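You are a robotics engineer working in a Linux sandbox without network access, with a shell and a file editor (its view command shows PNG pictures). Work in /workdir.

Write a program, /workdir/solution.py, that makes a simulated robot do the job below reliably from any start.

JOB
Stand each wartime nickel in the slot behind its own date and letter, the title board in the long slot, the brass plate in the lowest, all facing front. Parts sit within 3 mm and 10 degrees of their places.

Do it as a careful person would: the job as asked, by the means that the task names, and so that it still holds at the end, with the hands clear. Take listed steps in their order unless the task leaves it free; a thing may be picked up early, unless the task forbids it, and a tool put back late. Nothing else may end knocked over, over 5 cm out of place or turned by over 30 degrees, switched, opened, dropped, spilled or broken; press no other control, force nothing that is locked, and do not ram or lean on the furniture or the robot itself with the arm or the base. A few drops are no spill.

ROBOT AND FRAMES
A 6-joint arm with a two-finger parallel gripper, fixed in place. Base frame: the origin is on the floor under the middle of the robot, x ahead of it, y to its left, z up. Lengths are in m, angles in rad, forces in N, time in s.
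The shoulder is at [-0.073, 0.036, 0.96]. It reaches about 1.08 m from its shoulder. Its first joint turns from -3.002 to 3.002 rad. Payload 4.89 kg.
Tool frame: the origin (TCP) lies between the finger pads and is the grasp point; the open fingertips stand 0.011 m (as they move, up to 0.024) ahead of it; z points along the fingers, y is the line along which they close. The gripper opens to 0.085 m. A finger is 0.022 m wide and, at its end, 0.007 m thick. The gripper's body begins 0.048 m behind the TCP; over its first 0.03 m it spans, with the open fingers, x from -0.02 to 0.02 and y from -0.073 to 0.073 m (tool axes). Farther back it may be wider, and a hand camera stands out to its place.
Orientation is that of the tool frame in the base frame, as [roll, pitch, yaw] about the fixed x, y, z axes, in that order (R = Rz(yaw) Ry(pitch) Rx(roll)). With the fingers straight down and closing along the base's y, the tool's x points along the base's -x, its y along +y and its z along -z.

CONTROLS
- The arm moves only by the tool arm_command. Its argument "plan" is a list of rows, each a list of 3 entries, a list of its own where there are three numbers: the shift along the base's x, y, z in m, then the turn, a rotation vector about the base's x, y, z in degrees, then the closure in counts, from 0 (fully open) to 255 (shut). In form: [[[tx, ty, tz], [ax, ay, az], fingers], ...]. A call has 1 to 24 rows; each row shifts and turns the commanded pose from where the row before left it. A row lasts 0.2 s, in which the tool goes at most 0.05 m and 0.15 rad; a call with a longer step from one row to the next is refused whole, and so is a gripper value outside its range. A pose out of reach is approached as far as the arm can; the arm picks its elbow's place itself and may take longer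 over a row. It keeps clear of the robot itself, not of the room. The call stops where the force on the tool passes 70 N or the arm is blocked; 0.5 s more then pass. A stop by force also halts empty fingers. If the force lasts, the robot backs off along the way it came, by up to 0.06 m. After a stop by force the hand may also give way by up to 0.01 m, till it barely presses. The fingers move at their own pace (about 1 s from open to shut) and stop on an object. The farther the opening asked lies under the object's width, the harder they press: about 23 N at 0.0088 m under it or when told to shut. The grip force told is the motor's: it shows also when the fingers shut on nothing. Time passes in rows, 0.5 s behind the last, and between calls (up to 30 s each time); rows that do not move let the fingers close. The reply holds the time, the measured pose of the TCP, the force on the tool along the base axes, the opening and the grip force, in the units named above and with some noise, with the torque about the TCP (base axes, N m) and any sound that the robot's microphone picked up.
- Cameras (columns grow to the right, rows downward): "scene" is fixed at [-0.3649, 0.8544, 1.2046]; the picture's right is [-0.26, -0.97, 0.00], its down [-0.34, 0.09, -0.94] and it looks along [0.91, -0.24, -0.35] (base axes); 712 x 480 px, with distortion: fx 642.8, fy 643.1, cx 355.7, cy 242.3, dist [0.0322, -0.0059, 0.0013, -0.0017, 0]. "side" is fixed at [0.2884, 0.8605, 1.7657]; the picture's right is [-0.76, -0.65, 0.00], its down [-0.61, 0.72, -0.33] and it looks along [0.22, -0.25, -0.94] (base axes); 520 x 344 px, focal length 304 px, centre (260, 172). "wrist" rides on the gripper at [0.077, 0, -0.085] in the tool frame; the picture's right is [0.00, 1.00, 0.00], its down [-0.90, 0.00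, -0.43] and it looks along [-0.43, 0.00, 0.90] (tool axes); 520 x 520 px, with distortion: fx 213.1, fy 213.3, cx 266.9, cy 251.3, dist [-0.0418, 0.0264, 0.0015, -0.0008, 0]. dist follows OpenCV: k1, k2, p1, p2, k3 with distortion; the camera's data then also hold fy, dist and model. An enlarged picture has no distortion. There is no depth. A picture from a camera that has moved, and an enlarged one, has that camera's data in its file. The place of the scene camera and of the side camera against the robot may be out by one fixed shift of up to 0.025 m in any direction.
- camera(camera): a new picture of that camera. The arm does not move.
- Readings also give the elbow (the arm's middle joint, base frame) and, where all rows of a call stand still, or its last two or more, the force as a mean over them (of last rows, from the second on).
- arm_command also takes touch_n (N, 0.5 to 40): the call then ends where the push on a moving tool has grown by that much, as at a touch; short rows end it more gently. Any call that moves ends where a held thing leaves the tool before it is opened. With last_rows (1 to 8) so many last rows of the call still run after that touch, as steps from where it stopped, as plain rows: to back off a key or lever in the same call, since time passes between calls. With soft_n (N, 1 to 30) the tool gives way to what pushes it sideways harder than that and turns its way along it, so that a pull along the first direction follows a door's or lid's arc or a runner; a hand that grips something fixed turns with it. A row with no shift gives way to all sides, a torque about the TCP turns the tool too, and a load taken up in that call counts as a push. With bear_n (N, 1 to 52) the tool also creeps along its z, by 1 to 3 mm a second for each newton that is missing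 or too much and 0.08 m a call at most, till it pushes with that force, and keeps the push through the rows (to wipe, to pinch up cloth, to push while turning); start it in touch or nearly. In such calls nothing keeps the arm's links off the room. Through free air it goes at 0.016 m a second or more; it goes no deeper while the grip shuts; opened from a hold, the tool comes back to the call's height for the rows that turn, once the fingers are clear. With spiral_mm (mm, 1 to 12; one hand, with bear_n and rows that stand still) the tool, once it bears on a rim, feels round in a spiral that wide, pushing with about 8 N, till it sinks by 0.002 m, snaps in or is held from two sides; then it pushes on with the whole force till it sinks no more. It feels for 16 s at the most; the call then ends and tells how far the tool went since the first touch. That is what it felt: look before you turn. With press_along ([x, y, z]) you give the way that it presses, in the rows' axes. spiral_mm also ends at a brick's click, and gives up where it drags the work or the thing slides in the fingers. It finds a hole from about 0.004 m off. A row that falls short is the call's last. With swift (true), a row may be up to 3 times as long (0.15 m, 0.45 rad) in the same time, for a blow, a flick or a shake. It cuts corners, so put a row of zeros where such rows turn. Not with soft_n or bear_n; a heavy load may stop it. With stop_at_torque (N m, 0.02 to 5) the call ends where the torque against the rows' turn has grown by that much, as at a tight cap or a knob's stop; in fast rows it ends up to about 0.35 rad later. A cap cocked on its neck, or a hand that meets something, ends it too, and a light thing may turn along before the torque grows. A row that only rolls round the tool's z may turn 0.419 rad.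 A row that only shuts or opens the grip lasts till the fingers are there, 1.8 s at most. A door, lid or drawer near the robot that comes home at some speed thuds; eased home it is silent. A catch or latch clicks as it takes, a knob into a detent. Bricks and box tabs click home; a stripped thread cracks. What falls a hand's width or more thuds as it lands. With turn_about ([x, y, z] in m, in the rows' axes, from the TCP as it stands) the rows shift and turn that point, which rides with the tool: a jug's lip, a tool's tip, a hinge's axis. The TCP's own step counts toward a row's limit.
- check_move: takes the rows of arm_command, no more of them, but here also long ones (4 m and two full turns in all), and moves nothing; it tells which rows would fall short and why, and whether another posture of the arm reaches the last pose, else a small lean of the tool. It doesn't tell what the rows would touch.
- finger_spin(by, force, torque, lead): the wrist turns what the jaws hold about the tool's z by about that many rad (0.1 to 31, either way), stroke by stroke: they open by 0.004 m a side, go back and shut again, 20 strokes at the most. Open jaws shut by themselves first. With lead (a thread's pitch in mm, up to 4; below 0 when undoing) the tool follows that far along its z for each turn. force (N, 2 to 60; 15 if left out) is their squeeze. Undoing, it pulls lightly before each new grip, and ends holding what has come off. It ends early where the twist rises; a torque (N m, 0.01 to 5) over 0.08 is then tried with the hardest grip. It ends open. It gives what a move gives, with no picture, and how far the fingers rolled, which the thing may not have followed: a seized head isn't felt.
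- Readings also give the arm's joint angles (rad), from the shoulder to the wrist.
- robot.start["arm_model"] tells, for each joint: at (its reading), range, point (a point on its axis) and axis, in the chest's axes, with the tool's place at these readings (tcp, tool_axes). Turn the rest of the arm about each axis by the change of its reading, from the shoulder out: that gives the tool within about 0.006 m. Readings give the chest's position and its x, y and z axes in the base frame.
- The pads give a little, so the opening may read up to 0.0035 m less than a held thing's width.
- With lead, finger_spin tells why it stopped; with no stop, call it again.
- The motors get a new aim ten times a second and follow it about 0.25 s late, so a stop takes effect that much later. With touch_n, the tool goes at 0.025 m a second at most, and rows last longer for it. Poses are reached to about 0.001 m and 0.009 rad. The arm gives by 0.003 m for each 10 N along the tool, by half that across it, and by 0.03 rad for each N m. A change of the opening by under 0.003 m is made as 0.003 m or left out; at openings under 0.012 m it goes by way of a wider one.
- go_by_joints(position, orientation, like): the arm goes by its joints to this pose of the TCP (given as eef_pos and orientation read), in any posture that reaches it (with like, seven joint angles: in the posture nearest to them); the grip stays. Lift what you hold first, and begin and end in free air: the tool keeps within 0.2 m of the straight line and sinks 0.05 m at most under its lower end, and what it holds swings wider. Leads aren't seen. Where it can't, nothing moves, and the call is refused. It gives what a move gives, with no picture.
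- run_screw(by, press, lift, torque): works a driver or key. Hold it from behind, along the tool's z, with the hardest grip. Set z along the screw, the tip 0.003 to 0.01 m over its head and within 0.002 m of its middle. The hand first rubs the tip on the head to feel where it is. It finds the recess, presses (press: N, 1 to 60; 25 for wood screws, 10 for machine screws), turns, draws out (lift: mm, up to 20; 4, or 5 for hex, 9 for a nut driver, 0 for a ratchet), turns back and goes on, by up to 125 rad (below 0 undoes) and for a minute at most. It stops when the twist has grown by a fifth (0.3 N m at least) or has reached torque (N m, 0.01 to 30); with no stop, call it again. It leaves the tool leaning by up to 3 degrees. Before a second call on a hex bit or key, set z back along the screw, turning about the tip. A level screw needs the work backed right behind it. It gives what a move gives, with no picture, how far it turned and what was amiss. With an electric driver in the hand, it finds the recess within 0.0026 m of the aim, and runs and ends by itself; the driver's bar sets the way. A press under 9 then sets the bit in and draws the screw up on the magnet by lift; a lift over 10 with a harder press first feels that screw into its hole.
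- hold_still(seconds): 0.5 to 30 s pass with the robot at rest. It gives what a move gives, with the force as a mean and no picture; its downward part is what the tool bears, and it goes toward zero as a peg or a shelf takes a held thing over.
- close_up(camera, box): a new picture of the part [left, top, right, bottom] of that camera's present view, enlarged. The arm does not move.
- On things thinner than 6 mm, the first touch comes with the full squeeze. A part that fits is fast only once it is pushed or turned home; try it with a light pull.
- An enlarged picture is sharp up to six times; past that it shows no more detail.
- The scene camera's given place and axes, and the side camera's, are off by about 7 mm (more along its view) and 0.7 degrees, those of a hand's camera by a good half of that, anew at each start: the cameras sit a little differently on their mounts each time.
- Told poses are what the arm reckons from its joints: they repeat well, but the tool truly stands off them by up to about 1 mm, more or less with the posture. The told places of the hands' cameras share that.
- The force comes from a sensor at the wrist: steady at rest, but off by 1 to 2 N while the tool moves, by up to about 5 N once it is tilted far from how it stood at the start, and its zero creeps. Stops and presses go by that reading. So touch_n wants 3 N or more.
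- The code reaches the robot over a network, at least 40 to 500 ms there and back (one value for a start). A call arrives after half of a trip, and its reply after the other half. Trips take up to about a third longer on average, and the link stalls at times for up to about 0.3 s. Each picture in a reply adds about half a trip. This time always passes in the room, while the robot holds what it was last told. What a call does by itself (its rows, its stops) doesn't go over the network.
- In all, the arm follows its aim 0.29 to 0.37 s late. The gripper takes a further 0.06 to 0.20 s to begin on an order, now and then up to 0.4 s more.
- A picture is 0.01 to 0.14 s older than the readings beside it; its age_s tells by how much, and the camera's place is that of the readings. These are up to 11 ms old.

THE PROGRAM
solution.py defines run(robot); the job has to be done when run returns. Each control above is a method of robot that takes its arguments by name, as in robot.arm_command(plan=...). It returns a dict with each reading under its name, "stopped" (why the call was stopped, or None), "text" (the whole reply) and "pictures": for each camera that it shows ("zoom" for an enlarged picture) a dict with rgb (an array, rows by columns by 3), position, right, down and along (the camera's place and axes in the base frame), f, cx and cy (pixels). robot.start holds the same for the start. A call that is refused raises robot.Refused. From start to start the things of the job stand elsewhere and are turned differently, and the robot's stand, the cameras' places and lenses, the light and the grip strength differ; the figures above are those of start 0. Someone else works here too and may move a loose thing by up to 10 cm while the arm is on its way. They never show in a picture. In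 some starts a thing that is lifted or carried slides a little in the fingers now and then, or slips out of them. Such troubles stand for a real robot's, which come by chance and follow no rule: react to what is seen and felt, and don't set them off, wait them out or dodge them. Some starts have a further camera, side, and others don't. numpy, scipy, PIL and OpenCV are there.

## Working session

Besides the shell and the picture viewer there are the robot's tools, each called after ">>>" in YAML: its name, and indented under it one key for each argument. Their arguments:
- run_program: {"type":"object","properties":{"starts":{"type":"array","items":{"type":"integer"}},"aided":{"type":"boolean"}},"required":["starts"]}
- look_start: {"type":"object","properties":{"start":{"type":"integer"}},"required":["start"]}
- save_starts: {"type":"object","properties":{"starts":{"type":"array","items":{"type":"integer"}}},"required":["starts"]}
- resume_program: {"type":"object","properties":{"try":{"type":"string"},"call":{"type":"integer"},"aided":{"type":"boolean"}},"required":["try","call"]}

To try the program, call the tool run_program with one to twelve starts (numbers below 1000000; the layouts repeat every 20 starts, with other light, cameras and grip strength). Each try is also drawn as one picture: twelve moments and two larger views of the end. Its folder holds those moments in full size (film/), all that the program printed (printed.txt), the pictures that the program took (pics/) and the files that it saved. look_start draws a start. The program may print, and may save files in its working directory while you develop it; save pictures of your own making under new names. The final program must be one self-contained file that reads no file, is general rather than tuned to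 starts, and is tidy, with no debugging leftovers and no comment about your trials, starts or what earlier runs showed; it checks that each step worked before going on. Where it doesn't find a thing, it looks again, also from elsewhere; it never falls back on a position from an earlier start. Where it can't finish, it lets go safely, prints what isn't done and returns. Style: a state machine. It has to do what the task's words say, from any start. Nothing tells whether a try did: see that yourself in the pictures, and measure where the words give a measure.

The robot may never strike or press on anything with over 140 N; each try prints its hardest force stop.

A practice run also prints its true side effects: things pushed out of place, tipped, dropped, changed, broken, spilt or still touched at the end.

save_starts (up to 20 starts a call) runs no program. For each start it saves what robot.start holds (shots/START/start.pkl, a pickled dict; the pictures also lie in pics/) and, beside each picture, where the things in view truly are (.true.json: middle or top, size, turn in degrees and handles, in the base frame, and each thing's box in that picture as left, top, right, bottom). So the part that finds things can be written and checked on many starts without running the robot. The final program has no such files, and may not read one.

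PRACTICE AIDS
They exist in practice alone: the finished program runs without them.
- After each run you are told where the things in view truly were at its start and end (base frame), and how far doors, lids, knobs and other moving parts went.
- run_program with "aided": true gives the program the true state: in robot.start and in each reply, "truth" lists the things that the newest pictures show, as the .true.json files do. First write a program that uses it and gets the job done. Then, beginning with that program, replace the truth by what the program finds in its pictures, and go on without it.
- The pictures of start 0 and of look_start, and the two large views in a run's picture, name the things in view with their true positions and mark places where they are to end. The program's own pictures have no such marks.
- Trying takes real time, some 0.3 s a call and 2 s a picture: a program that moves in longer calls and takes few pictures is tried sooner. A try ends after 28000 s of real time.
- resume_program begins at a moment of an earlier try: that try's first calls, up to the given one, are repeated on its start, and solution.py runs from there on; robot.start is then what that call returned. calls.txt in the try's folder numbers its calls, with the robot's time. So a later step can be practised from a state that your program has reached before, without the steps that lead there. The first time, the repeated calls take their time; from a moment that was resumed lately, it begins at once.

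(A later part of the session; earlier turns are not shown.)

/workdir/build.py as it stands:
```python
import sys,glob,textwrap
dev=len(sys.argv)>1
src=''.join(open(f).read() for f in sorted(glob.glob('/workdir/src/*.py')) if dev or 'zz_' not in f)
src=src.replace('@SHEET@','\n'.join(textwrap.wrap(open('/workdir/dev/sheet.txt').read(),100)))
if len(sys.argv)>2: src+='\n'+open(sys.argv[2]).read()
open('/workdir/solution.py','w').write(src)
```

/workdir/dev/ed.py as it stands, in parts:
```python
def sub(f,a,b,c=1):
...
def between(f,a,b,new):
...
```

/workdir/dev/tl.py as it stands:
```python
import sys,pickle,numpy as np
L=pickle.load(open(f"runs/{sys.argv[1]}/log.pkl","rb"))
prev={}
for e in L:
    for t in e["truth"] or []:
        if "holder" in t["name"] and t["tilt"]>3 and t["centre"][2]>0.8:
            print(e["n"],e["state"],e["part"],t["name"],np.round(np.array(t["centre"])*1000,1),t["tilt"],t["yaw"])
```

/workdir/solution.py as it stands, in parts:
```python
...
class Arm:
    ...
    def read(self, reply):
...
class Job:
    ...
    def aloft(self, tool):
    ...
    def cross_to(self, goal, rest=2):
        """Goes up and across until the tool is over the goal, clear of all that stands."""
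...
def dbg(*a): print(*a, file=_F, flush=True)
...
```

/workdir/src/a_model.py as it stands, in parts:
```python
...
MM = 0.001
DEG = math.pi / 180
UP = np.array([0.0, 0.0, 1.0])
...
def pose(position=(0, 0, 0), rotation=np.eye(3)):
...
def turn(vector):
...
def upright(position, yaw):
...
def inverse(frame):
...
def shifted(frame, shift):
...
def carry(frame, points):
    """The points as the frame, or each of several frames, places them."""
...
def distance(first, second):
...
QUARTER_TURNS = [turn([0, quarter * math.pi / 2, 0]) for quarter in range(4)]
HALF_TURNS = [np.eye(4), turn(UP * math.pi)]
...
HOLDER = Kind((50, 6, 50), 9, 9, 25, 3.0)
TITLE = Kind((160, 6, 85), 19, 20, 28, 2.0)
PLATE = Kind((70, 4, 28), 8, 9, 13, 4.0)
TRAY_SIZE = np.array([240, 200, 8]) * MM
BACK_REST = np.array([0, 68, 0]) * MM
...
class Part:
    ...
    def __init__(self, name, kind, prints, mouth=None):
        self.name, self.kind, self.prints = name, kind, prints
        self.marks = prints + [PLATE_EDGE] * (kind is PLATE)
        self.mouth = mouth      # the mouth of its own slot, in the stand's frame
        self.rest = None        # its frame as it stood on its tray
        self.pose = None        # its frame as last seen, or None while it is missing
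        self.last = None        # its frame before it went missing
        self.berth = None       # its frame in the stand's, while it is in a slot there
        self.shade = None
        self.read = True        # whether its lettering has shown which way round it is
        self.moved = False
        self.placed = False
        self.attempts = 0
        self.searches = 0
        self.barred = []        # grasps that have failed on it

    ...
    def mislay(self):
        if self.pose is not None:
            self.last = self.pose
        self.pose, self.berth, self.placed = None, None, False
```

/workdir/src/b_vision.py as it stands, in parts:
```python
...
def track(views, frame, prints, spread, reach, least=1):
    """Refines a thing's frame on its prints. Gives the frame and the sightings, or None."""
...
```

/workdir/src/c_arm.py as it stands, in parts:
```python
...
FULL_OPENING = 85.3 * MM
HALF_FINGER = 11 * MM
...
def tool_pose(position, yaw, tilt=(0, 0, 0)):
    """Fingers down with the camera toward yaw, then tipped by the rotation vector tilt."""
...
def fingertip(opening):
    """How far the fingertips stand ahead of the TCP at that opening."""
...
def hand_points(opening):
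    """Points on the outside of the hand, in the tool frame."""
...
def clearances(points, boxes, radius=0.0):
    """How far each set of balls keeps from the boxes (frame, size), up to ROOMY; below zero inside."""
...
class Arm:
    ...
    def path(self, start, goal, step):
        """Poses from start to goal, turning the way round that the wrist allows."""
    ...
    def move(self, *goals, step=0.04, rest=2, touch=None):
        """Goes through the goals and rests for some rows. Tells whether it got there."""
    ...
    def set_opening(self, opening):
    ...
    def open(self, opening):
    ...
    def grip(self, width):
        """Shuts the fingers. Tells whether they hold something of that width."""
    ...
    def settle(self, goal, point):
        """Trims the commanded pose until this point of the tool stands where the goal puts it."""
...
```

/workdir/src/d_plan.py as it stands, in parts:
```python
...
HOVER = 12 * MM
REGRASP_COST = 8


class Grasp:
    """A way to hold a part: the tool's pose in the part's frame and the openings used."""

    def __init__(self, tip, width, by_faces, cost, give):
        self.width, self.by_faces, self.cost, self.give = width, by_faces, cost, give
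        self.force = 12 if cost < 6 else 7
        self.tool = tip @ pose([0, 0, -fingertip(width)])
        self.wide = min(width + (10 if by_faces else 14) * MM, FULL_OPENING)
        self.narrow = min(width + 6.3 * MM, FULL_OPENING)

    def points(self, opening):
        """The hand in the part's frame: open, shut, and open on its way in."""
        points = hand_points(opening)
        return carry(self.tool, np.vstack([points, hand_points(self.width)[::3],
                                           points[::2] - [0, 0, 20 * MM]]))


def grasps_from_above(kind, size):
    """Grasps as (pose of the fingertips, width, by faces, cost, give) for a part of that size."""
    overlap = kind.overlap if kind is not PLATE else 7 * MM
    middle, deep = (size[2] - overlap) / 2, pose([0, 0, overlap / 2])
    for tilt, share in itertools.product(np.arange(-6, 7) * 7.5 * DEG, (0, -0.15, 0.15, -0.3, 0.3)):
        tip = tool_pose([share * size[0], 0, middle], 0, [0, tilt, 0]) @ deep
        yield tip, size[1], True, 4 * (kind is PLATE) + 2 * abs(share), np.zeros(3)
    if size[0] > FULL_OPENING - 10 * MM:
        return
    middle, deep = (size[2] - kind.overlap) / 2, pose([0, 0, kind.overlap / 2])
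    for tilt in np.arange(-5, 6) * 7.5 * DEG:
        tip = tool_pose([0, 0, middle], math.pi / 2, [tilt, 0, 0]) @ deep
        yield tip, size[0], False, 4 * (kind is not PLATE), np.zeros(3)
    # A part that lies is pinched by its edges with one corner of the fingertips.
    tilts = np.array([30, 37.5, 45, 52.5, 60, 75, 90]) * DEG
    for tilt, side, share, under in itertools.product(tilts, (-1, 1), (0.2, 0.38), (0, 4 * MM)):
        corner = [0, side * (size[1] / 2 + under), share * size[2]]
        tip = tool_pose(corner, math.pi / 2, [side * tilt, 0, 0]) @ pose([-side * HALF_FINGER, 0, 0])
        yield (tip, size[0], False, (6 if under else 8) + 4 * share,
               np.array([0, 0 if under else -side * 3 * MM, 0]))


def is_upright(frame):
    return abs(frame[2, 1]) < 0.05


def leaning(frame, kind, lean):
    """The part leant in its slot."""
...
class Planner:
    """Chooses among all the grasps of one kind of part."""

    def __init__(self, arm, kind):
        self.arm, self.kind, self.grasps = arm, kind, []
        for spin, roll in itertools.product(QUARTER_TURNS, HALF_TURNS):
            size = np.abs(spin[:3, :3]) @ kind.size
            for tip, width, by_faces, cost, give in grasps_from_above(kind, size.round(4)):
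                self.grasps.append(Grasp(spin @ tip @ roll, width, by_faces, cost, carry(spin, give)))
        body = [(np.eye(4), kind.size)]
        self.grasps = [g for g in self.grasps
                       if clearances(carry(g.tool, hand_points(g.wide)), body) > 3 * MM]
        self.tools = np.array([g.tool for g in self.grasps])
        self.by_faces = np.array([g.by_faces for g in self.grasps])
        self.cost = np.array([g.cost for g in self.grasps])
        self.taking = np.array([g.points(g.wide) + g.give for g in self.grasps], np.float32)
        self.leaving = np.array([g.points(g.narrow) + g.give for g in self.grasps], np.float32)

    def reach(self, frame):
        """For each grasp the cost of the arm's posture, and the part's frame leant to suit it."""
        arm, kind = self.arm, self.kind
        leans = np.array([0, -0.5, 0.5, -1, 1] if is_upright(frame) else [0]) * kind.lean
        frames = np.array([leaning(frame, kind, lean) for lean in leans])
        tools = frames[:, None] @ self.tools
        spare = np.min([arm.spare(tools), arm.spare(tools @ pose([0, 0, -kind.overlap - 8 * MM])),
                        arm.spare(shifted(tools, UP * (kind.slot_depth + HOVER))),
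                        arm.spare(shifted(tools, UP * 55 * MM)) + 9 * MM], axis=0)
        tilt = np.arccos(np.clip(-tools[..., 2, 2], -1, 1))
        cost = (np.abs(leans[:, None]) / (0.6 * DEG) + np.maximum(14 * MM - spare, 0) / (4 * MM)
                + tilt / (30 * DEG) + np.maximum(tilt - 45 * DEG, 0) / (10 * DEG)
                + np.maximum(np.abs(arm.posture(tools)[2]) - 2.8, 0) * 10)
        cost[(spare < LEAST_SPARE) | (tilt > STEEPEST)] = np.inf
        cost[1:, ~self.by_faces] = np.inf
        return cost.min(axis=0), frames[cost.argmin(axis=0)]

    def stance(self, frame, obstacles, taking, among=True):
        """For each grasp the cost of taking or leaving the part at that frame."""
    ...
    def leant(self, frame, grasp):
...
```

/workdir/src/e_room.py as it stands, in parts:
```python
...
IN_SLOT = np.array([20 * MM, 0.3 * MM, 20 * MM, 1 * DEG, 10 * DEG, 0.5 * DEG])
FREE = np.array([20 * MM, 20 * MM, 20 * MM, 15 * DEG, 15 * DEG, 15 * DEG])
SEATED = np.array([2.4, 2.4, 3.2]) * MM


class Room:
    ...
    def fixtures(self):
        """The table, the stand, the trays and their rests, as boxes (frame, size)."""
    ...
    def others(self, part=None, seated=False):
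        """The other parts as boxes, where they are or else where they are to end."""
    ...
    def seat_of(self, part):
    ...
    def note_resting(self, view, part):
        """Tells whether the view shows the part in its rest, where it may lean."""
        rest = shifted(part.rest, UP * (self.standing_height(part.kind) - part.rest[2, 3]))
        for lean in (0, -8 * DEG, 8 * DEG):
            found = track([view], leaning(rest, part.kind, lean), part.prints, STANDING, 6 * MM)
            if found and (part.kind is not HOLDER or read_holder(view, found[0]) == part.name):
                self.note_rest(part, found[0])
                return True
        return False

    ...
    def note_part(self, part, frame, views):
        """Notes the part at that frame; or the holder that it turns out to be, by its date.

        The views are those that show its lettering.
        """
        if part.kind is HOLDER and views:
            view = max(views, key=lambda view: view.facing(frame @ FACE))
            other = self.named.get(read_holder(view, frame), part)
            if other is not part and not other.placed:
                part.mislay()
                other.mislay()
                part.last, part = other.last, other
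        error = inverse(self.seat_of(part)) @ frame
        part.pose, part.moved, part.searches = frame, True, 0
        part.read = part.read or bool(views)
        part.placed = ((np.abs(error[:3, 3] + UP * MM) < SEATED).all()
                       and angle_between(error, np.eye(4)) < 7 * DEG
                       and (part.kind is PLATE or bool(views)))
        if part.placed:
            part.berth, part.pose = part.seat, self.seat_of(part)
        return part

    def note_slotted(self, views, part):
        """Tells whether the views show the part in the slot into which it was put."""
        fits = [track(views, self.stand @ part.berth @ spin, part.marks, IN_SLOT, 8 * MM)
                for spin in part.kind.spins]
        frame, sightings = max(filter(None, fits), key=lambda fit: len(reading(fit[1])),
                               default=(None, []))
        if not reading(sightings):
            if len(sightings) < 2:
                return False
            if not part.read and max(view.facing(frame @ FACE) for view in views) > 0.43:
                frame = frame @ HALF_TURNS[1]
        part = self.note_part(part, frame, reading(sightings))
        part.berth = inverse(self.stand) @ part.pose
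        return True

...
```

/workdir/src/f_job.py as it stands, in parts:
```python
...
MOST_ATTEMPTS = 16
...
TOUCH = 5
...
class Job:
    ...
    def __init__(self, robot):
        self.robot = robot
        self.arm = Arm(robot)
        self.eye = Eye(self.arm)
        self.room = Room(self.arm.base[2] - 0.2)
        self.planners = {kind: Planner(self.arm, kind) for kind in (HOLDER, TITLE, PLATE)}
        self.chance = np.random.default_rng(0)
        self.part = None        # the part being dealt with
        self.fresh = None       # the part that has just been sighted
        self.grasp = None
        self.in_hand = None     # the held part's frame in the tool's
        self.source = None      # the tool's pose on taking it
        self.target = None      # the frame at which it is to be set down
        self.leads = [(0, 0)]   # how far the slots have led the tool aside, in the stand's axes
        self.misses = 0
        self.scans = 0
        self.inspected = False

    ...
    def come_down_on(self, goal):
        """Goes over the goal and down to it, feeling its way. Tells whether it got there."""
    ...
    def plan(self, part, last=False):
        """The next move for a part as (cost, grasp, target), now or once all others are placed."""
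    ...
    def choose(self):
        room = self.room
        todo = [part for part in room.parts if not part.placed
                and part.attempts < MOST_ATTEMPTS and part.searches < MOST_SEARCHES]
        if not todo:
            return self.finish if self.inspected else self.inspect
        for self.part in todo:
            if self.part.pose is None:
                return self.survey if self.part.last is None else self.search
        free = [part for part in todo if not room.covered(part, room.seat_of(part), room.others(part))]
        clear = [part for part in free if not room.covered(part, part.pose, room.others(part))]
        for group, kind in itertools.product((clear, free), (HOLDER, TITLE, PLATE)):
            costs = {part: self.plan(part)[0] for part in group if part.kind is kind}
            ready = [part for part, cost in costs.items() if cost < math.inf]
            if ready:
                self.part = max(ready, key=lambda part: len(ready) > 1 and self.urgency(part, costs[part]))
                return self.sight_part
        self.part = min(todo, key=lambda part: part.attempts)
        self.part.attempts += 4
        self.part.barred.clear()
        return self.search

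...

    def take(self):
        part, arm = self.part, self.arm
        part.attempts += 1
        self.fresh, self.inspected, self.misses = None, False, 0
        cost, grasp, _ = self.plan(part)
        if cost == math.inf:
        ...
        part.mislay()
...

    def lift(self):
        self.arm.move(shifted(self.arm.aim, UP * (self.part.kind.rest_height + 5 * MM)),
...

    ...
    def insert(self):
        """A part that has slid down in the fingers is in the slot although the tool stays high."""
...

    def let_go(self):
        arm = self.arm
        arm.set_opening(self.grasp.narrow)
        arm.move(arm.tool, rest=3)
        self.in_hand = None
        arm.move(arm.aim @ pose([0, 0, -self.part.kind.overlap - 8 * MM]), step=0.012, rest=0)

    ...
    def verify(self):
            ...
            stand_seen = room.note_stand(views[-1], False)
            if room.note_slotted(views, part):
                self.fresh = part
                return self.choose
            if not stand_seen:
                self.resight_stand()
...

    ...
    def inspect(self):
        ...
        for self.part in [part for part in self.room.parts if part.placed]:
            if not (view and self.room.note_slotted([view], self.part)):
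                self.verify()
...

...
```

```bash
cd /workdir && cp -r src old/src_v3 && cat dev/ed.py
cat > /tmp/e1.py <<'E'
import sys; sys.path.insert(0,"dev")
from ed import *
# ---- planner
between(D,"class Grasp:","def is_upright(frame):",'''class Grasp:
    """A way to hold a part: the tool's pose in the part's frame and the openings used.

    slack is the room left between part and fingers on the way in, and give a shift of the
    hand that is allowed for where the fingertips go right down to what the part lies on.
    """

    def __init__(self, tip, width, by_faces, cost, slack, give=np.zeros(3)):
        self.width, self.by_faces, self.cost, self.give = width, by_faces, cost, give
        self.force = 12 if cost < 6 else 7
        self.tool = tip @ pose([0, 0, -fingertip(width)])
        self.wide, self.narrow = width + slack * MM, width + 6.3 * MM
        self.tight = self.narrow > FULL_OPENING

    def points(self, opening):
        """The hand in the part's frame: open, shut, and open on its way in."""
        points = hand_points(opening)
        return carry(self.tool, np.vstack([points, hand_points(self.width)[::3],
                                           points[::2] - [0, 0, 20 * MM]])) + self.give

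    def ways_in(self, frame):
        """The tool's poses from beside the part to where the fingers shut.

        Where they barely span a lying part, one finger pushes it along while the other swings
        down past its far edge.
        """
        goal = frame @ self.tool
        if not self.tight:
            return [goal]
        across = goal[:3, 1] * (1 if goal[2, 1] > 0 else -1)
        axis = np.cross(across, frame[:3, 1] * np.sign(frame[2, 1]))
        hinge = pose(frame[:3, 3] - across * self.width / 2)
        return [shifted(hinge @ turn(axis * roll * DEG) @ inverse(hinge) @ goal, across * push * MM)
                for push, roll in zip((-5, *np.linspace(2, 8, 10)), (9, *np.linspace(9, 0, 10)))]


def from_above(point, yaw, tilt, overlap):
    """The fingertips' pose when they overlap a top edge at that point by so much."""
    return tool_pose(point - UP * overlap / 2, yaw, tilt) @ pose([0, 0, overlap / 2])


def grasps_of(kind):
    """All the grasps of a kind of part, whichever of its edges is uppermost."""
    for spin, roll in itertools.product(QUARTER_TURNS, HALF_TURNS):
        width, thickness, height = (np.abs(spin[:3, :3]) @ kind.size).round(4)
        top, overlap = UP * height / 2, 7 * MM if kind is PLATE else kind.overlap
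        for tilt, share in itertools.product(TILTS, (0, -0.15, 0.15, -0.3, 0.3)):
            tip = from_above(top + [share * width, 0, 0], 0, [0, tilt, 0], overlap)
            yield Grasp(spin @ tip @ roll, thickness, True, 4 * (kind is PLATE) + 2 * abs(share), 10)
        for tilt in TILTS[1:-1] if width < FULL_OPENING - 10 * MM else []:
            tip = from_above(top, math.pi / 2, [tilt, 0, 0], kind.overlap)
            yield Grasp(spin @ tip @ roll, width, False, 4 * (kind is not PLATE), 14)
        # A part that lies is pinched by its edges with one corner of the fingertips.
        shares = [] if width > FULL_OPENING else [0] if kind is TITLE else [0.2, 0.38]
        tilts = np.array([30, 37.5, 45, 52.5, 60, 75, 90]) * DEG
        for tilt, side, share, under in itertools.product(tilts, (-1, 1), shares, (0, 4 * MM)):
            corner = [0, side * (thickness / 2 + under), share * height]
            tip = tool_pose(corner, math.pi / 2, [side * tilt, 0, 0])
            yield Grasp(spin @ tip @ pose([-side * HALF_FINGER, 0, 0]) @ roll, width, False,
                        (6 if under else 8) + 4 * share, 20 if kind is TITLE else 14,
                        carry(spin, [0, 0 if under else -side * 3 * MM, 0]))


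def pinches_of(kind):
    """Shallow grasps of the top edge, opened wide enough for a part that leans."""
    for tilt, yaw in itertools.product(TILTS, (0, math.pi)):
        tip = from_above(UP * kind.size[2] / 2, yaw, [0, tilt, 0], 10 * MM)
        yield Grasp(tip, kind.size[1], True, 0, 28)


''')
sub(D,'REGRASP_COST = 8\n','REGRASP_COST = 8\nTILTS = np.arange(-6, 7) * 7.5 * DEG\n')
between(D,'    """Chooses among all the grasps of one kind of part."""','        self.tools = np.array(','''    """Chooses among some grasps of one kind of part."""

    def __init__(self, arm, kind, grasps):
        self.arm, self.kind = arm, kind
        body = [(np.eye(4), kind.size)]
        self.grasps = [g for g in grasps
                       if clearances(carry(g.tool, hand_points(g.wide)), body) > 3 * MM]
''')
sub(D,'g.points(g.wide) + g.give for','g.points(g.wide) for')
sub(D,'g.points(g.narrow) + g.give for','g.points(g.narrow) for')
sub(D,'''        cost[1:, ~self.by_faces] = np.inf
''','''        cost[1:, ~self.by_faces] = np.inf
''')
sub(J,'self.planners = {kind: Planner(self.arm, kind) for kind in (HOLDER, TITLE, PLATE)}','self.planners = {kind: Planner(self.arm, kind, grasps_of(kind)) for kind in KINDS}')
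sub(J,'itertools.product((clear, free), (HOLDER, TITLE, PLATE))','itertools.product((clear, free), KINDS)')
sub(A,'TRAY_SIZE =','KINDS = (HOLDER, TITLE, PLATE)\nTRAY_SIZE =')
sub(A,'''        self.placed = False
        self.attempts''','''        self.placed = False
        self.leans = False      # whether it is in its place but for leaning
        self.attempts''')
sub(A,'self.pose, self.berth, self.placed = None, None, False','self.pose, self.berth, self.placed, self.leans = None, None, False, False')
between(J,'    def take(self):','    def lift(self):','''    def close_on(self, frame):
        """Brings the fingers round the part at that frame and shuts them. Tells whether it is held."""
        arm, grasp = self.arm, self.grasp
        entry, *onward = grasp.ways_in(frame)
        before = entry @ pose([0, 0, -self.part.kind.overlap - 8 * MM])
        tip = [0, 0, fingertip(grasp.width)]
        self.fresh, self.inspected = None, False
        arm.set_opening(grasp.wide)
        if not self.come_down_on(before):
            return False
        arm.settle(before, tip)
        if arm.move(shifted(arm.aim, (entry - before)[:3, 3]), step=4 * MM, rest=1, touch=TOUCH):
            arm.settle(entry, tip)
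        if distance(arm.tool, entry) < 2.5 * MM:
            if onward:
                trim = (arm.aim - entry)[:3, 3]
                arm.move(*(shifted(tool, trim) for tool in onward), step=2 * MM)
            if arm.grip(grasp.width):
                return True
        arm.open(grasp.wide)
        arm.move(arm.aim @ inverse(entry) @ before, step=0.01)
        return False

    def take(self):
        part = self.part
        part.attempts += 1
        cost, self.grasp, _ = self.plan(part)
        if cost == math.inf:
            return self.choose
        frame = self.planners[part.kind].leant(part.pose, self.grasp)
        if not self.close_on(frame):
            part.barred.append(self.grasp)
            return self.sight_part
        self.source, self.in_hand, self.misses = self.arm.tool, inverse(self.grasp.tool), 0
        self.in_hand[[0, 2], 3] = (inverse(self.source) @ frame)[[0, 2], 3]
        part.mislay()
        part.moved = True
        return self.lift

    def straighten(self):
        """Pinches the top of a part that leans in its slot, which sets it upright."""
        part, room = self.part, self.room
        part.attempts += 3
        part.leans = False
        planner = Planner(self.arm, part.kind, pinches_of(part.kind))
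        self.target = room.seat_of(part)
        costs = planner.stance(self.target, room.fixtures() + room.others(part), True)
        self.grasp = planner.grasps[costs.argmin()]
        if costs.min() < math.inf and self.close_on(planner.leant(self.target, self.grasp)):
            return self.release
        return self.choose

''')
sub(J,'''        cost, self.grasp, _ = self.plan(part)
        if cost == math.inf:
            return self.choose''','''        cost, self.grasp, _ = self.plan(part)
        if cost == math.inf:
            self.fresh = None
            return self.choose''')
sub(J,'''                return self.survey if self.part.last is None else self.search
''','''                return self.survey if self.part.last is None else self.search
            if self.part.leans and self.part.attempts < MOST_ATTEMPTS / 2:
                return self.straighten
''')
sub(J,'''        arm.set_opening(self.grasp.narrow)
        arm.move(arm.tool, rest=3)
        self.in_hand = None
''','''        arm.move(arm.tool, step=1.2 * MM, rest=1)
        self.in_hand = None
        arm.open(self.grasp.narrow)
''')
sub(J,'''    def let_go(self):
''','''    def let_go(self):
        """Eases off slowly, lest the stand should rock; then opens and draws back."""
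''')
sub(J,'''            if room.note_slotted(views, part):
                self.fresh = part
                return self.choose
''','''            if room.note_slotted(views, part) and (part.placed or len(views) > 1):
                self.fresh = part
                return self.choose
''')
sub(R,'''FREE = ''','''ASLANT = np.array([20 * MM, 3 * MM, 20 * MM, 5 * DEG, 10 * DEG, 0.5 * DEG])
FREE = ''')
sub(R,'''        fits = [track(views, self.stand @ part.berth @ spin, part.marks, IN_SLOT, 8 * MM)
                for spin in part.kind.spins]
''','''        for lean in LEANS:
            frame = leaning(self.stand @ part.berth, part.kind, lean)
            fits = [track(views, frame @ spin, part.marks, ASLANT if views[1:] else IN_SLOT, 8 * MM)
                    for spin in part.kind.spins]
            if any(fits):
                break
''')
sub(R,'for lean in (0, -8 * DEG, 8 * DEG):','for lean in LEANS:')
sub(R,'SEATED = ','LEANS = np.array([0, -8, 8]) * DEG\nSEATED = ')
sub(R,'''        if part.placed:
            part.berth, part.pose''','''        part.leans = (not part.placed and part.kind is not PLATE and bool(views)
                      and (np.abs(error[:3, 3]) < LEANING).all() and error[0, 0] > math.cos(3 * DEG)
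                      and error[2, 2] > 0)
        if part.placed:
            part.berth, part.pose''')
sub(R,'SEATED = np.array([2.4, 2.4, 3.2]) * MM\n','SEATED = np.array([2.4, 2.4, 3.2]) * MM\nLEANING = np.array([3, 10, 4]) * MM\n')
E
python3 /tmp/e1.py && python3 build.py && cat dev/p3.py | head -60
```

```text
def sub(f,a,b,c=1):
    s=open(f).read(); assert s.count(a)>=1,(f,a); open(f,'w').write(s.replace(a,b,c))
def between(f,a,b,new):
    s=open(f).read(); i=s.index(a); j=s.index(b,i) if b else len(s); open(f,'w').write(s[:i]+new+s[j:])
A,B,B2,C,D,R,J,Z=[f'/workdir/src/{n}.py' for n in 'a_model b_vision b_vision2 c_arm d_plan e_room f_job zz_dev'.split()]
import sys; sys.path.insert(0,'/workdir/dev')
from lay import *
def fallen(j,p,rng):
    r=j.room; k=p.kind; obs=r.fixtures()+r.others(p); pts=lattice(k.size,13)
    for _ in range(300):
        mode=rng.choice(['flat','onrest','lean','lean2','far'])
        spin=rng.choice(k.spins+[np.eye(4)]*3); side=rng.choice([-1,1])
        yaw=rng.normal(0,.25) if mode!='far' else rng.uniform(0,6.3)
        tilt=dict(flat=90,onrest=90,far=90,lean=rng.uniform(60,80),lean2=rng.uniform(15,55))[mode]*DEG
        off=dict(flat=[rng.normal(0,.02),rng.normal(0,.04),0],onrest=[rng.normal(0,.008),rng.normal(0,.003),0],far=[0,0,0]).get(mode,[rng.normal(0,.01),rng.normal(0,.03),0])
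        F=p.rest@pose(off)@turn(UP*yaw)@turn([side*tilt,0,0])@spin
        if mode=='far': F[:2,3]+=(r.stand@p.seat-p.rest)[:2,3]*rng.uniform(0,1)+rng.normal(0,.02,2)
        F[2,3]=.92
        for step in (.002,.0002):
            while clearances(carry(shifted(F,-UP*step),pts),obs)>0: F=shifted(F,-UP*step)
        P=carry(F,pts); c=clearances(P[:,None],obs)<.0012
        T=P[c][:,:2].astype(np.float32)
        if len(T)<3: continue
        if cv2.pointPolygonTest(cv2.convexHull(T),tuple(map(float,F[:2,3])),True)>.002 and P[:,2].min()<.84: return mode,F
    return None,None
rng=np.random.default_rng(int(sys.argv[2])); names=eval(sys.argv[3])
for it in range(int(sys.argv[1])):
    k=int(rng.integers(20)); j=job_of(k); r=j.room
    if any(p.pose is None for p in r.parts): continue
    order=sorted(r.parts[:11],key=lambda p:p.mouth[1])+r.parts[11:]
    n=int(rng.choice(names)); p=order[n]
    for o in order[:n]: o.pose=r.stand@o.seat; o.berth=o.seat; o.placed=o.moved=True
    mode,F=fallen(j,p,rng)
    if F is None: continue
    p.pose=F; p.moved=True; t=time.time()
    st,out=simulate(j); tag=p.name[2:6] if p.kind is HOLDER else p.name[:2]
    d=F[:3,3]-j.arm.base
    print(it,'OK ' if st=='inspect' else 'BAD',k,p.name[:6],mode,f"r{math.hypot(*d[:2]):.2f} z{F[2,3]:.3f} up{-F[2,1]:.1f} top{(j.arm.outward(F[:3,3])@F[:3,2]):.1f} {time.time()-t:.0f}s",[f"{i}|{o[len(tag)+1:]}" for i,o in enumerate(out) if o.startswith(tag)],flush=True)
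```

```bash
cd /workdir && cat > /tmp/e2.py <<'E'
import sys; sys.path.insert(0,"dev")
from ed import *
sub(J,'''            if arm.grip(grasp.width):
                return True
''','''            if arm.grip(grasp.width):
                self.source, self.in_hand = arm.tool, inverse(grasp.tool)
                self.in_hand[[0, 2], 3] = (inverse(arm.tool) @ frame)[[0, 2], 3]
                return True
''')
sub(J,'''        frame = self.planners[part.kind].leant(part.pose, self.grasp)
        if not self.close_on(frame):
''','''        if not self.close_on(self.planners[part.kind].leant(part.pose, self.grasp)):
''')
sub(J,'''        self.source, self.in_hand, self.misses = self.arm.tool, inverse(self.grasp.tool), 0
        self.in_hand[[0, 2], 3] = (inverse(self.source) @ frame)[[0, 2], 3]
        part.mislay()
        part.moved = True
''','''        part.mislay()
        part.moved, self.misses = True, 0
''')
sub(J,'if not (view and self.room.note_slotted([view], self.part)):','if not (view and self.room.note_slotted([view], self.part) and self.part.placed):')
E
python3 /tmp/e2.py && python3 build.py && cat dev/lay.py && (OMP_NUM_THREADS=1 timeout 400 python3 dev/p3.py 30 1 "[11]" > /tmp/o1.txt & OMP_NUM_THREADS=1 timeout 400 python3 dev/p3.py 30 2 "[11]" > /tmp/o2.txt; wait; cat /tmp/o1.txt /tmp/o2.txt | cut -c1-230)
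```

```text
import sys,pickle,time,copy; sys.path.insert(0,'/workdir')
import solution as S
from solution import *
import kin
np.set_printoptions(precision=2,suppress=True,linewidth=200)
class R: 
    Refused=KeyboardInterrupt
    def __init__(s,k): s.start=pickle.load(open(f'/workdir/shots/{k}/start.pkl','rb'))
LEFT={"1944 D":(-80,-134),"1942 S":(0,-134),"1945 D":(80,-134),"1943 D":(-80,-68),"1945 S":(0,-68),"1943 S":(80,-68)}
RIGHT={"1945 P":(-80,-134),"1943 P":(0,-134),"1944 S":(80,-134),"1942 P":(-80,-68),"1944 P":(0,-68)}
_P={}
_Pl=S.Planner
def _mk(arm,kind):
    if kind not in _P: _P[kind]=_Pl(arm,kind)
    p=copy.copy(_P[kind]); p.arm=arm; return p
S.Planner=_mk
def job_of(k):
    j=Job(R(k)); r=j.room; T=kin.truth(k); f=lambda n:[t for t in T if n in t['name']]
    st=f('stand')[0]; r.table=.76; r.stand=upright([*st['centre'][:2],.76],st['yaw']*DEG)
    P=r.named
    for i,d in enumerate(DATES): P[d].mouth=LABELS[i]+LABEL_TO_SLOT
    for name,arr in(('brass plate',LEFT),('title board',RIGHT)):
        t=f(name)
        if not t: print('missing',name); continue
        t=t[0]; F=upright(t['centre'],t['yaw']*DEG); P[name].pose=P[name].rest=F
        for d,(x,y) in arr.items():
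            G=F@pose([x*MM,y*MM,0]); G[2,3]=.793
            h=min(f('holder'),key=lambda h:np.linalg.norm(h['centre']-G[:3,3]))
            if np.linalg.norm(h['centre']-G[:3,3])<.006: G=upright(h['centre'],h['yaw']*DEG)
            P[d].pose=P[d].rest=G
    return j
def gdesc(g,F=None):
    z=g.tool[:3,2]; s=('F' if g.by_faces else 'E' if g.force==12 else 'C')
    return s+(f"{math.degrees(math.acos(-(F@g.tool)[2,2])):.0f}" if F is not None else '')
def simulate(j,verbose=True):
    out=[]; tot=0
    for it in range(40):
        st=j.choose()
        if st.__name__!='sight_part': break
        p=j.part; cost,g,b=j.plan(p); F=p.pose
        p.pose=b; p.berth=inverse(j.room.stand)@b if j.room.in_stand(b) else None; p.moved=True; p.placed=np.allclose(b,j.room.seat_of(p))
        out.append(f"{p.name[2:6] if p.kind is HOLDER else p.name[:2]}:{gdesc(g,F)}>{gdesc(g,p.pose)[1:]}:{cost:.0f}{'' if p.placed else '*' if j.room.in_stand(b) else '^' if is_upright(b) else '_'}")
    return st.__name__,outTraceback (most recent call last):
Traceback (most recent call last):
  File "/workdir/dev/p3.py", line 23, in <module>
    k=int(rng.integers(20)); j=job_of(k); r=j.room
                               ~~~~~~^^^
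  File "/workdir/dev/lay.py", line 18, in job_of
    j=Job(R(k)); r=j.room; T=kin.truth(k); f=lambda n:[t for t in T if n in t['name']]
  File "/workdir/solution.py", line 1376, in __init__
    self.planners = {kind: Planner(self.arm, kind, grasps_of(kind)) for kind in KINDS}
                           ~~~~~~~^^^^^^^^^^^^^^^^^^^^^^^^^^^^^^^^^
TypeError: _mk() takes 2 positional arguments but 3 were given
  File "/workdir/dev/p3.py", line 23, in <module>
    k=int(rng.integers(20)); j=job_of(k); r=j.room
                               ~~~~~~^^^
  File "/workdir/dev/lay.py", line 18, in job_of
    j=Job(R(k)); r=j.room; T=kin.truth(k); f=lambda n:[t for t in T if n in t['name']]
  File "/workdir/solution.py", line 1376, in __init__
    self.planners = {kind: Planner(self.arm, kind, grasps_of(kind)) for kind in KINDS}
                           ~~~~~~~^^^^^^^^^^^^^^^^^^^^^^^^^^^^^^^^^
TypeError: _mk() takes 2 positional arguments but 3 were given
```

```bash
cd /workdir && sed -i 's/def _mk(arm,kind):/def _mk(arm,kind,g):/; s/_P\[kind\]=_Pl(arm,kind)/_P[kind]=_Pl(arm,kind,g)/' dev/lay.py && (OMP_NUM_THREADS=1 timeout 400 python3 dev/p3.py 24 1 "[11]" > /tmp/o1.txt & OMP_NUM_THREADS=1 timeout 400 python3 dev/p3.py 24 2 "[11]" > /tmp/o2.txt; wait; cat /tmp/o1.txt /tmp/o2.txt | cut -c1-200)
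```

```text
0 OK  9 title  onrest r0.75 z0.791 up-1.0 top-1.0 1s ['0|C45>45:20*', '1|F45>45:3']
1 BAD 8 title  lean r0.90 z0.780 up-0.9 top-0.9 2s []
2 OK  2 title  flat r1.00 z0.763 up-1.0 top0.7 1s ['0|C38>52:27*', '1|F45>45:3']
3 OK  14 title  onrest r0.82 z0.791 up-1.0 top-0.9 1s ['0|C30>60:22*', '1|F45>45:3']
4 OK  1 title  onrest r0.83 z0.791 up-1.0 top-1.0 1s ['0|C45>45:20*', '1|F45>45:3']
5 OK  0 title  onrest r0.90 z0.791 up1.0 top0.9 3s ['0|C0>0:45_', '1|C45>45:31*', '2|F45>45:14*', '3|F0>0:3']
6 OK  13 title  onrest r0.77 z0.791 up1.0 top0.8 1s ['0|C45>45:20*', '1|F45>45:3']
7 OK  13 title  onrest r0.77 z0.791 up1.0 top0.9 1s ['0|C45>45:20*', '1|F45>45:3']
8 OK  12 title  onrest r0.84 z0.791 up1.0 top1.0 1s ['0|C45>45:25*', '1|F60>30:8']
9 OK  11 title  onrest r0.86 z0.791 up-1.0 top-0.9 1s ['0|C45>45:22*', '1|F45>45:5']
10 OK  14 title  onrest r0.83 z0.791 up-1.0 top0.8 1s ['0|C38>52:21*', '1|F45>45:3']
11 OK  12 title  onrest r0.84 z0.791 up-1.0 top-1.0 1s ['0|C45>45:20*', '1|F45>45:3']
12 OK  10 title  flat r0.80 z0.791 up-1.0 top-0.7 2s ['0|C45>45:20*', '1|F45>45:3']
13 OK  7 title  onrest r0.78 z0.791 up-1.0 top-1.0 2s ['0|C45>45:20*', '1|F45>45:3']
14 OK  8 title  onrest r0.86 z0.791 up1.0 top1.0 2s ['0|C45>45:20*', '1|F45>45:3']
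15 OK  1 title  onrest r0.83 z0.791 up-1.0 top1.0 2s ['0|C45>45:20*', '1|F45>45:3']
16 OK  16 title  onrest r0.83 z0.791 up-1.0 top-0.9 2s ['0|C45>45:20*', '1|F45>45:3']
17 OK  2 title  onrest r0.90 z0.791 up1.0 top1.0 1s ['0|C45>45:23*', '1|F45>45:6']
18 OK  8 title  flat r0.87 z0.791 up-1.0 top-0.9 2s ['0|C45>45:20*', '1|F45>45:3']
19 OK  4 title  flat r0.83 z0.791 up-1.0 top-1.0 1s ['0|C45>45:20*', '1|F45>45:3']
20 OK  18 title  onrest r0.88 z0.791 up-1.0 top1.0 2s ['0|C45>45:20*', '1|F45>45:3']
21 OK  9 title  onrest r0.75 z0.791 up1.0 top0.8 1s ['0|C45>45:20*', '1|F45>45:3']
22 OK  15 title  onrest r0.85 z0.791 up-1.0 top-1.0 1s ['0|C45>45:20*', '1|F45>45:3']
23 OK  14 title  onrest r0.83 z0.791 up-1.0 top-1.0 1s ['0|C45>45:20*', '1|F45>45:3']
0 OK  16 title  onrest r0.83 z0.791 up1.0 top1.0 1s ['0|C45>45:20*', '1|F45>45:3']
1 OK  5 title  flat r0.79 z0.791 up-1.0 top-1.0 1s ['0|C45>45:20*', '1|F45>45:3']
2 OK  10 title  onrest r0.79 z0.791 up1.0 top1.0 2s ['0|C45>45:20*', '1|F45>45:3']
3 OK  5 title  onrest r0.79 z0.791 up-1.0 top-1.0 1s ['0|C45>45:20*', '1|F45>45:3']
4 OK  0 title  onrest r0.90 z0.791 up-1.0 top-0.9 2s ['0|C0>0:34_', '1|C45>45:20*', '2|F45>45:3']
5 OK  10 title  onrest r0.79 z0.791 up-1.0 top-1.0 1s ['0|C45>45:20*', '1|F45>45:3']
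6 OK  16 title  onrest r0.82 z0.791 up-1.0 top-1.0 1s ['0|C45>45:20*', '1|F45>45:3']
7 OK  11 title  onrest r0.85 z0.791 up1.0 top-1.0 1s ['0|C30>60:23*', '1|F45>45:5']
8 OK  19 title  onrest r0.85 z0.791 up1.0 top1.0 2s ['0|C45>45:20*', '1|F45>45:3']
9 OK  16 title  onrest r0.83 z0.791 up-1.0 top-1.0 2s ['0|C45>45:20*', '1|F45>45:3']
10 OK  8 title  onrest r0.86 z0.791 up1.0 top1.0 2s ['0|C45>45:20*', '1|F45>45:3']
11 OK  1 title  flat r0.84 z0.791 up-1.0 top-1.0 2s ['0|C30>60:22*', '1|F45>45:3']
12 OK  9 title  onrest r0.75 z0.791 up1.0 top0.9 2s ['0|C45>45:20*', '1|F45>45:3']
13 BAD 3 title  flat r0.92 z0.791 up1.0 top1.0 1s []
14 OK  2 title  onrest r0.90 z0.791 up1.0 top1.0 1s ['0|C45>45:23*', '1|F45>45:6']
15 BAD 3 title  flat r0.84 z0.780 up1.0 top0.9 1s []
16 OK  15 title  flat r0.76 z0.780 up-1.0 top-0.9 1s ['0|C45>45:22*', '1|F45>45:3']
17 OK  12 title  onrest r0.84 z0.791 up1.0 top0.8 1s ['0|C45>45:25*', '1|F60>30:8']
18 OK  0 title  onrest r0.90 z0.791 up1.0 top0.9 3s ['0|C45>45:31*', '1|F45>45:14*', '2|F0>0:3']
19 OK  19 title  onrest r0.85 z0.791 up-1.0 top-1.0 1s ['0|C45>45:20*', '1|F45>45:3']
20 OK  7 title  onrest r0.78 z0.791 up1.0 top1.0 1s ['0|C45>45:20*', '1|F45>45:3']
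21 OK  7 title  onrest r0.77 z0.791 up-1.0 top-0.9 1s ['0|C45>45:20*', '1|F45>45:3']
22 OK  5 title  onrest r0.79 z0.791 up-1.0 top-1.0 1s ['0|C45>45:20*', '1|F45>45:3']
23 OK  2 title  onrest r0.90 z0.791 up1.0 top0.9 1s ['0|C45>45:23*', '1|F45>45:6']
```

View /workdir/runs/014_start11/film.png

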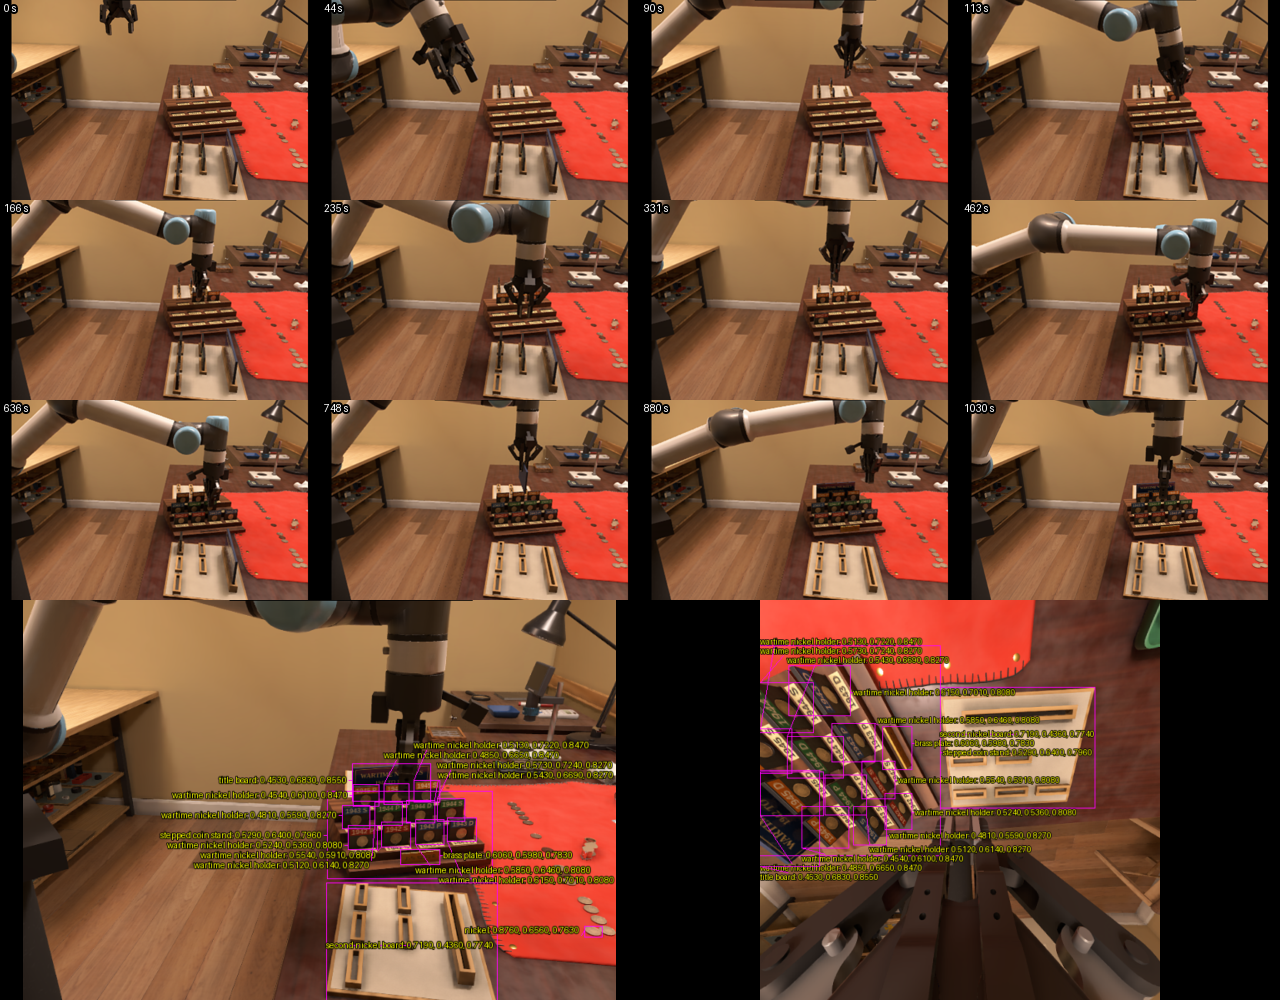

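```bash
cd /workdir && ls dev && cat build.py && cat dev/lg.py && tail -30 runs/013_start6/solution.py | cut -c1-200 | head -40; grep -n "_first" runs/013_start6/solution.py
```

```text
b1.py
b2.py
b3.py
b4.py
b5.py
b6.py
base.py
col.py
col2.py
drops.py
ed.py
faces.pkl
fit1.py
geo.py
glyph1.py
glyph2.py
glyph3.py
labels.pkl
lastlog.py
lay.py
laytab.py
lg.py
p1.py
p2.py
p3.py
plates.pkl
rect1.py
rect2.py
sheet.txt
t1.py
t2.py
tl.py
tr.py
x15.npy
import sys,glob,textwrap
dev=len(sys.argv)>1
src=''.join(open(f).read() for f in sorted(glob.glob('/workdir/src/*.py')) if dev or 'zz_' not in f)
src=src.replace('@SHEET@','\n'.join(textwrap.wrap(open('/workdir/dev/sheet.txt').read(),100)))
if len(sys.argv)>2: src+='\n'+open(sys.argv[2]).read()
open('/workdir/solution.py','w').write(src)
import sys,pickle,cv2,os,numpy as np
def load(run):
    L=pickle.load(open(f'/workdir/runs/{run}/log.pkl','rb'))
    fs=sorted((f for f in os.listdir(f'/workdir/runs/{run}/pics') if f.endswith('zoom.png')),key=lambda f:int(f.split('_')[0]))
    for k,l in enumerate(L):
        l['pic']['rgb']=np.ascontiguousarray(cv2.imread(f'/workdir/runs/{run}/pics/{fs[k]}')[...,::-1]) if len(fs)==len(L) else cv2.imdecode(l['pic']['rgb'],1)
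    return L
def sheet(ims,nc,sz,tags=None,out='/workdir/m.png',gamma=.7):
    o=[]
    for k,im in enumerate(ims):
        im=cv2.resize((255*(im/255.)**gamma).astype(np.uint8),(sz,int(sz*im.shape[0]/im.shape[1])),interpolation=cv2.INTER_AREA)
        if tags: cv2.putText(im,tags[k],(3,14),0,.5,(0,255,0))
        o.append(im)
    while len(o)%nc: o.append(o[0]*0)
    cv2.imwrite(out,np.vstack([np.hstack(o[i:i+nc]) for i in range(0,len(o),nc)])[...,::-1])
if __name__=='__main__':
    L=load(sys.argv[1]); sel=[l for l in L if eval(sys.argv[2],dict(l))]
    sheet([l['pic']['rgb'] for l in sel],int(sys.argv[3]),int(sys.argv[4]),[f"{l['n']} {l['state']} {l['part']}" for l in sel]); print(len(sel),sel[0]['pic']['rgb'].shape,[round(l['pic']['f']) for l in sel])
import numpy as np
def run(robot):
    r=robot.start; print(r['text'][:600]); z0=r['eef_pos'][2]; c=255
    def show(tag,r): print(tag, np.round((np.array(r['eef_pos'])-robot.start['eef_pos'])*1000,1), np.round(r['orientation'],3), r['force'], r.get('stopped'))
    Z=[[0,0,0],[0,0,0],c]
    show('start',r)
    show('still',robot.arm_command(plan=[Z]*2))
    show('up12',robot.arm_command(plan=[[[0,0,.004],[0,0,0],c]]*3+[Z]*2))
    show('up4',robot.arm_command(plan=[[[0,0,.004],[0,0,0],c]]))
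    show('still',robot.arm_command(plan=[Z]*2))
    r=robot.arm_command(plan=[[[0,0,-.003],[0,0,0],c]]*10,touch_n=5); show('touch',r); print(r['text'][:300])
    r=robot.arm_command(plan=[Z]*12,bear_n=19,soft_n=1,press_along=[0,0,-1]); show('press19',r); print(r['text'][:300])
    show('up12',robot.arm_command(plan=[[[0,0,.004],[0,0,0],c]]*3+[Z]*2))
    r=robot.arm_command(plan=[[[0,0,-.003],[0,0,0],c]]*10,touch_n=5); show('touch',r)
    show('up12',robot.arm_command(plan=[[[0,0,.004],[0,0,0],c]]*3+[Z]*2))
    r=robot.arm_command(plan=[Z]*12,bear_n=7,soft_n=1,press_along=[0,0,-1]); show('press7',r)
    show('up12',robot.arm_command(plan=[[[0,0,.004],[0,0,0],c]]*3+[Z]*2))
```

```bash
cd /workdir && cat > dev/inject.py <<'E'
def _first(job):
    room, arm = job.room, job.arm; done = set(); ss0, in0 = job.sight_slot, job.inspect
    def sight_slot():
        if job.part.kind is TITLE and "drop" not in done:
            done.add("drop"); rng = np.random.default_rng(int(room.stand[0, 3] * 100))
            f = rng.uniform(0, 0.3); a = job.aloft(arm.aim); F = a @ job.in_hand
            a = shifted(a, (room.seat_of(job.part) - F)[:3, 3] * [f, f, 0] - F[:3, 1] * 0.02)
            P = pose(a[:3, 3]); a = P @ turn(F[:3, 0] * rng.choice([-1, 1]) * 12 * DEG) @ inverse(P) @ a
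            job.cross_to(a); arm.open(0.03); arm.move(rest=4); dbg("    INJECT drop", f); raise Slipped
        return ss0()
    def inspect():
        if "lean" not in done:
            done.add("lean"); rng = np.random.default_rng(int(room.stand[1, 3] * 100))
            for job.part in (max(room.parts[:11], key=lambda p: p.mouth[1] + rng.normal(0, 1e-3)), room.parts[int(rng.integers(4))], room.parts[11]):
                part = job.part
                if not part.placed: continue
                planner = Planner(arm, part.kind, pinches_of(part.kind)); F = room.seat_of(part)
                costs = planner.stance(F, room.fixtures() + room.others(part), True); job.grasp = planner.grasps[costs.argmin()]
                if costs.min() < math.inf and job.close_on(planner.leant(F, job.grasp)):
                    arm.open(0.012); s = 1 if part.mouth[1] > 0.04 and part.kind is HOLDER else rng.choice([-1, 1])
                    arm.move(shifted(arm.aim, F[:3, 1] * s * (8.5 if part.kind is HOLDER else 9.5) * MM), step=1.5 * MM)
                    arm.move(shifted(arm.aim, UP * 0.03), step=0.005); job.in_hand = None; dbg("    INJECT lean", part.name, s)
                else: dbg("    INJECT lean failed", part.name, costs.min())
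        return in0()
    job.sight_slot, job.inspect = sight_slot, inspect
    return job.find_stand
E
python3 build.py dev dev/inject.py && python3 -c "import ast;ast.parse(open('solution.py').read())"
```

```text
(no output)
```

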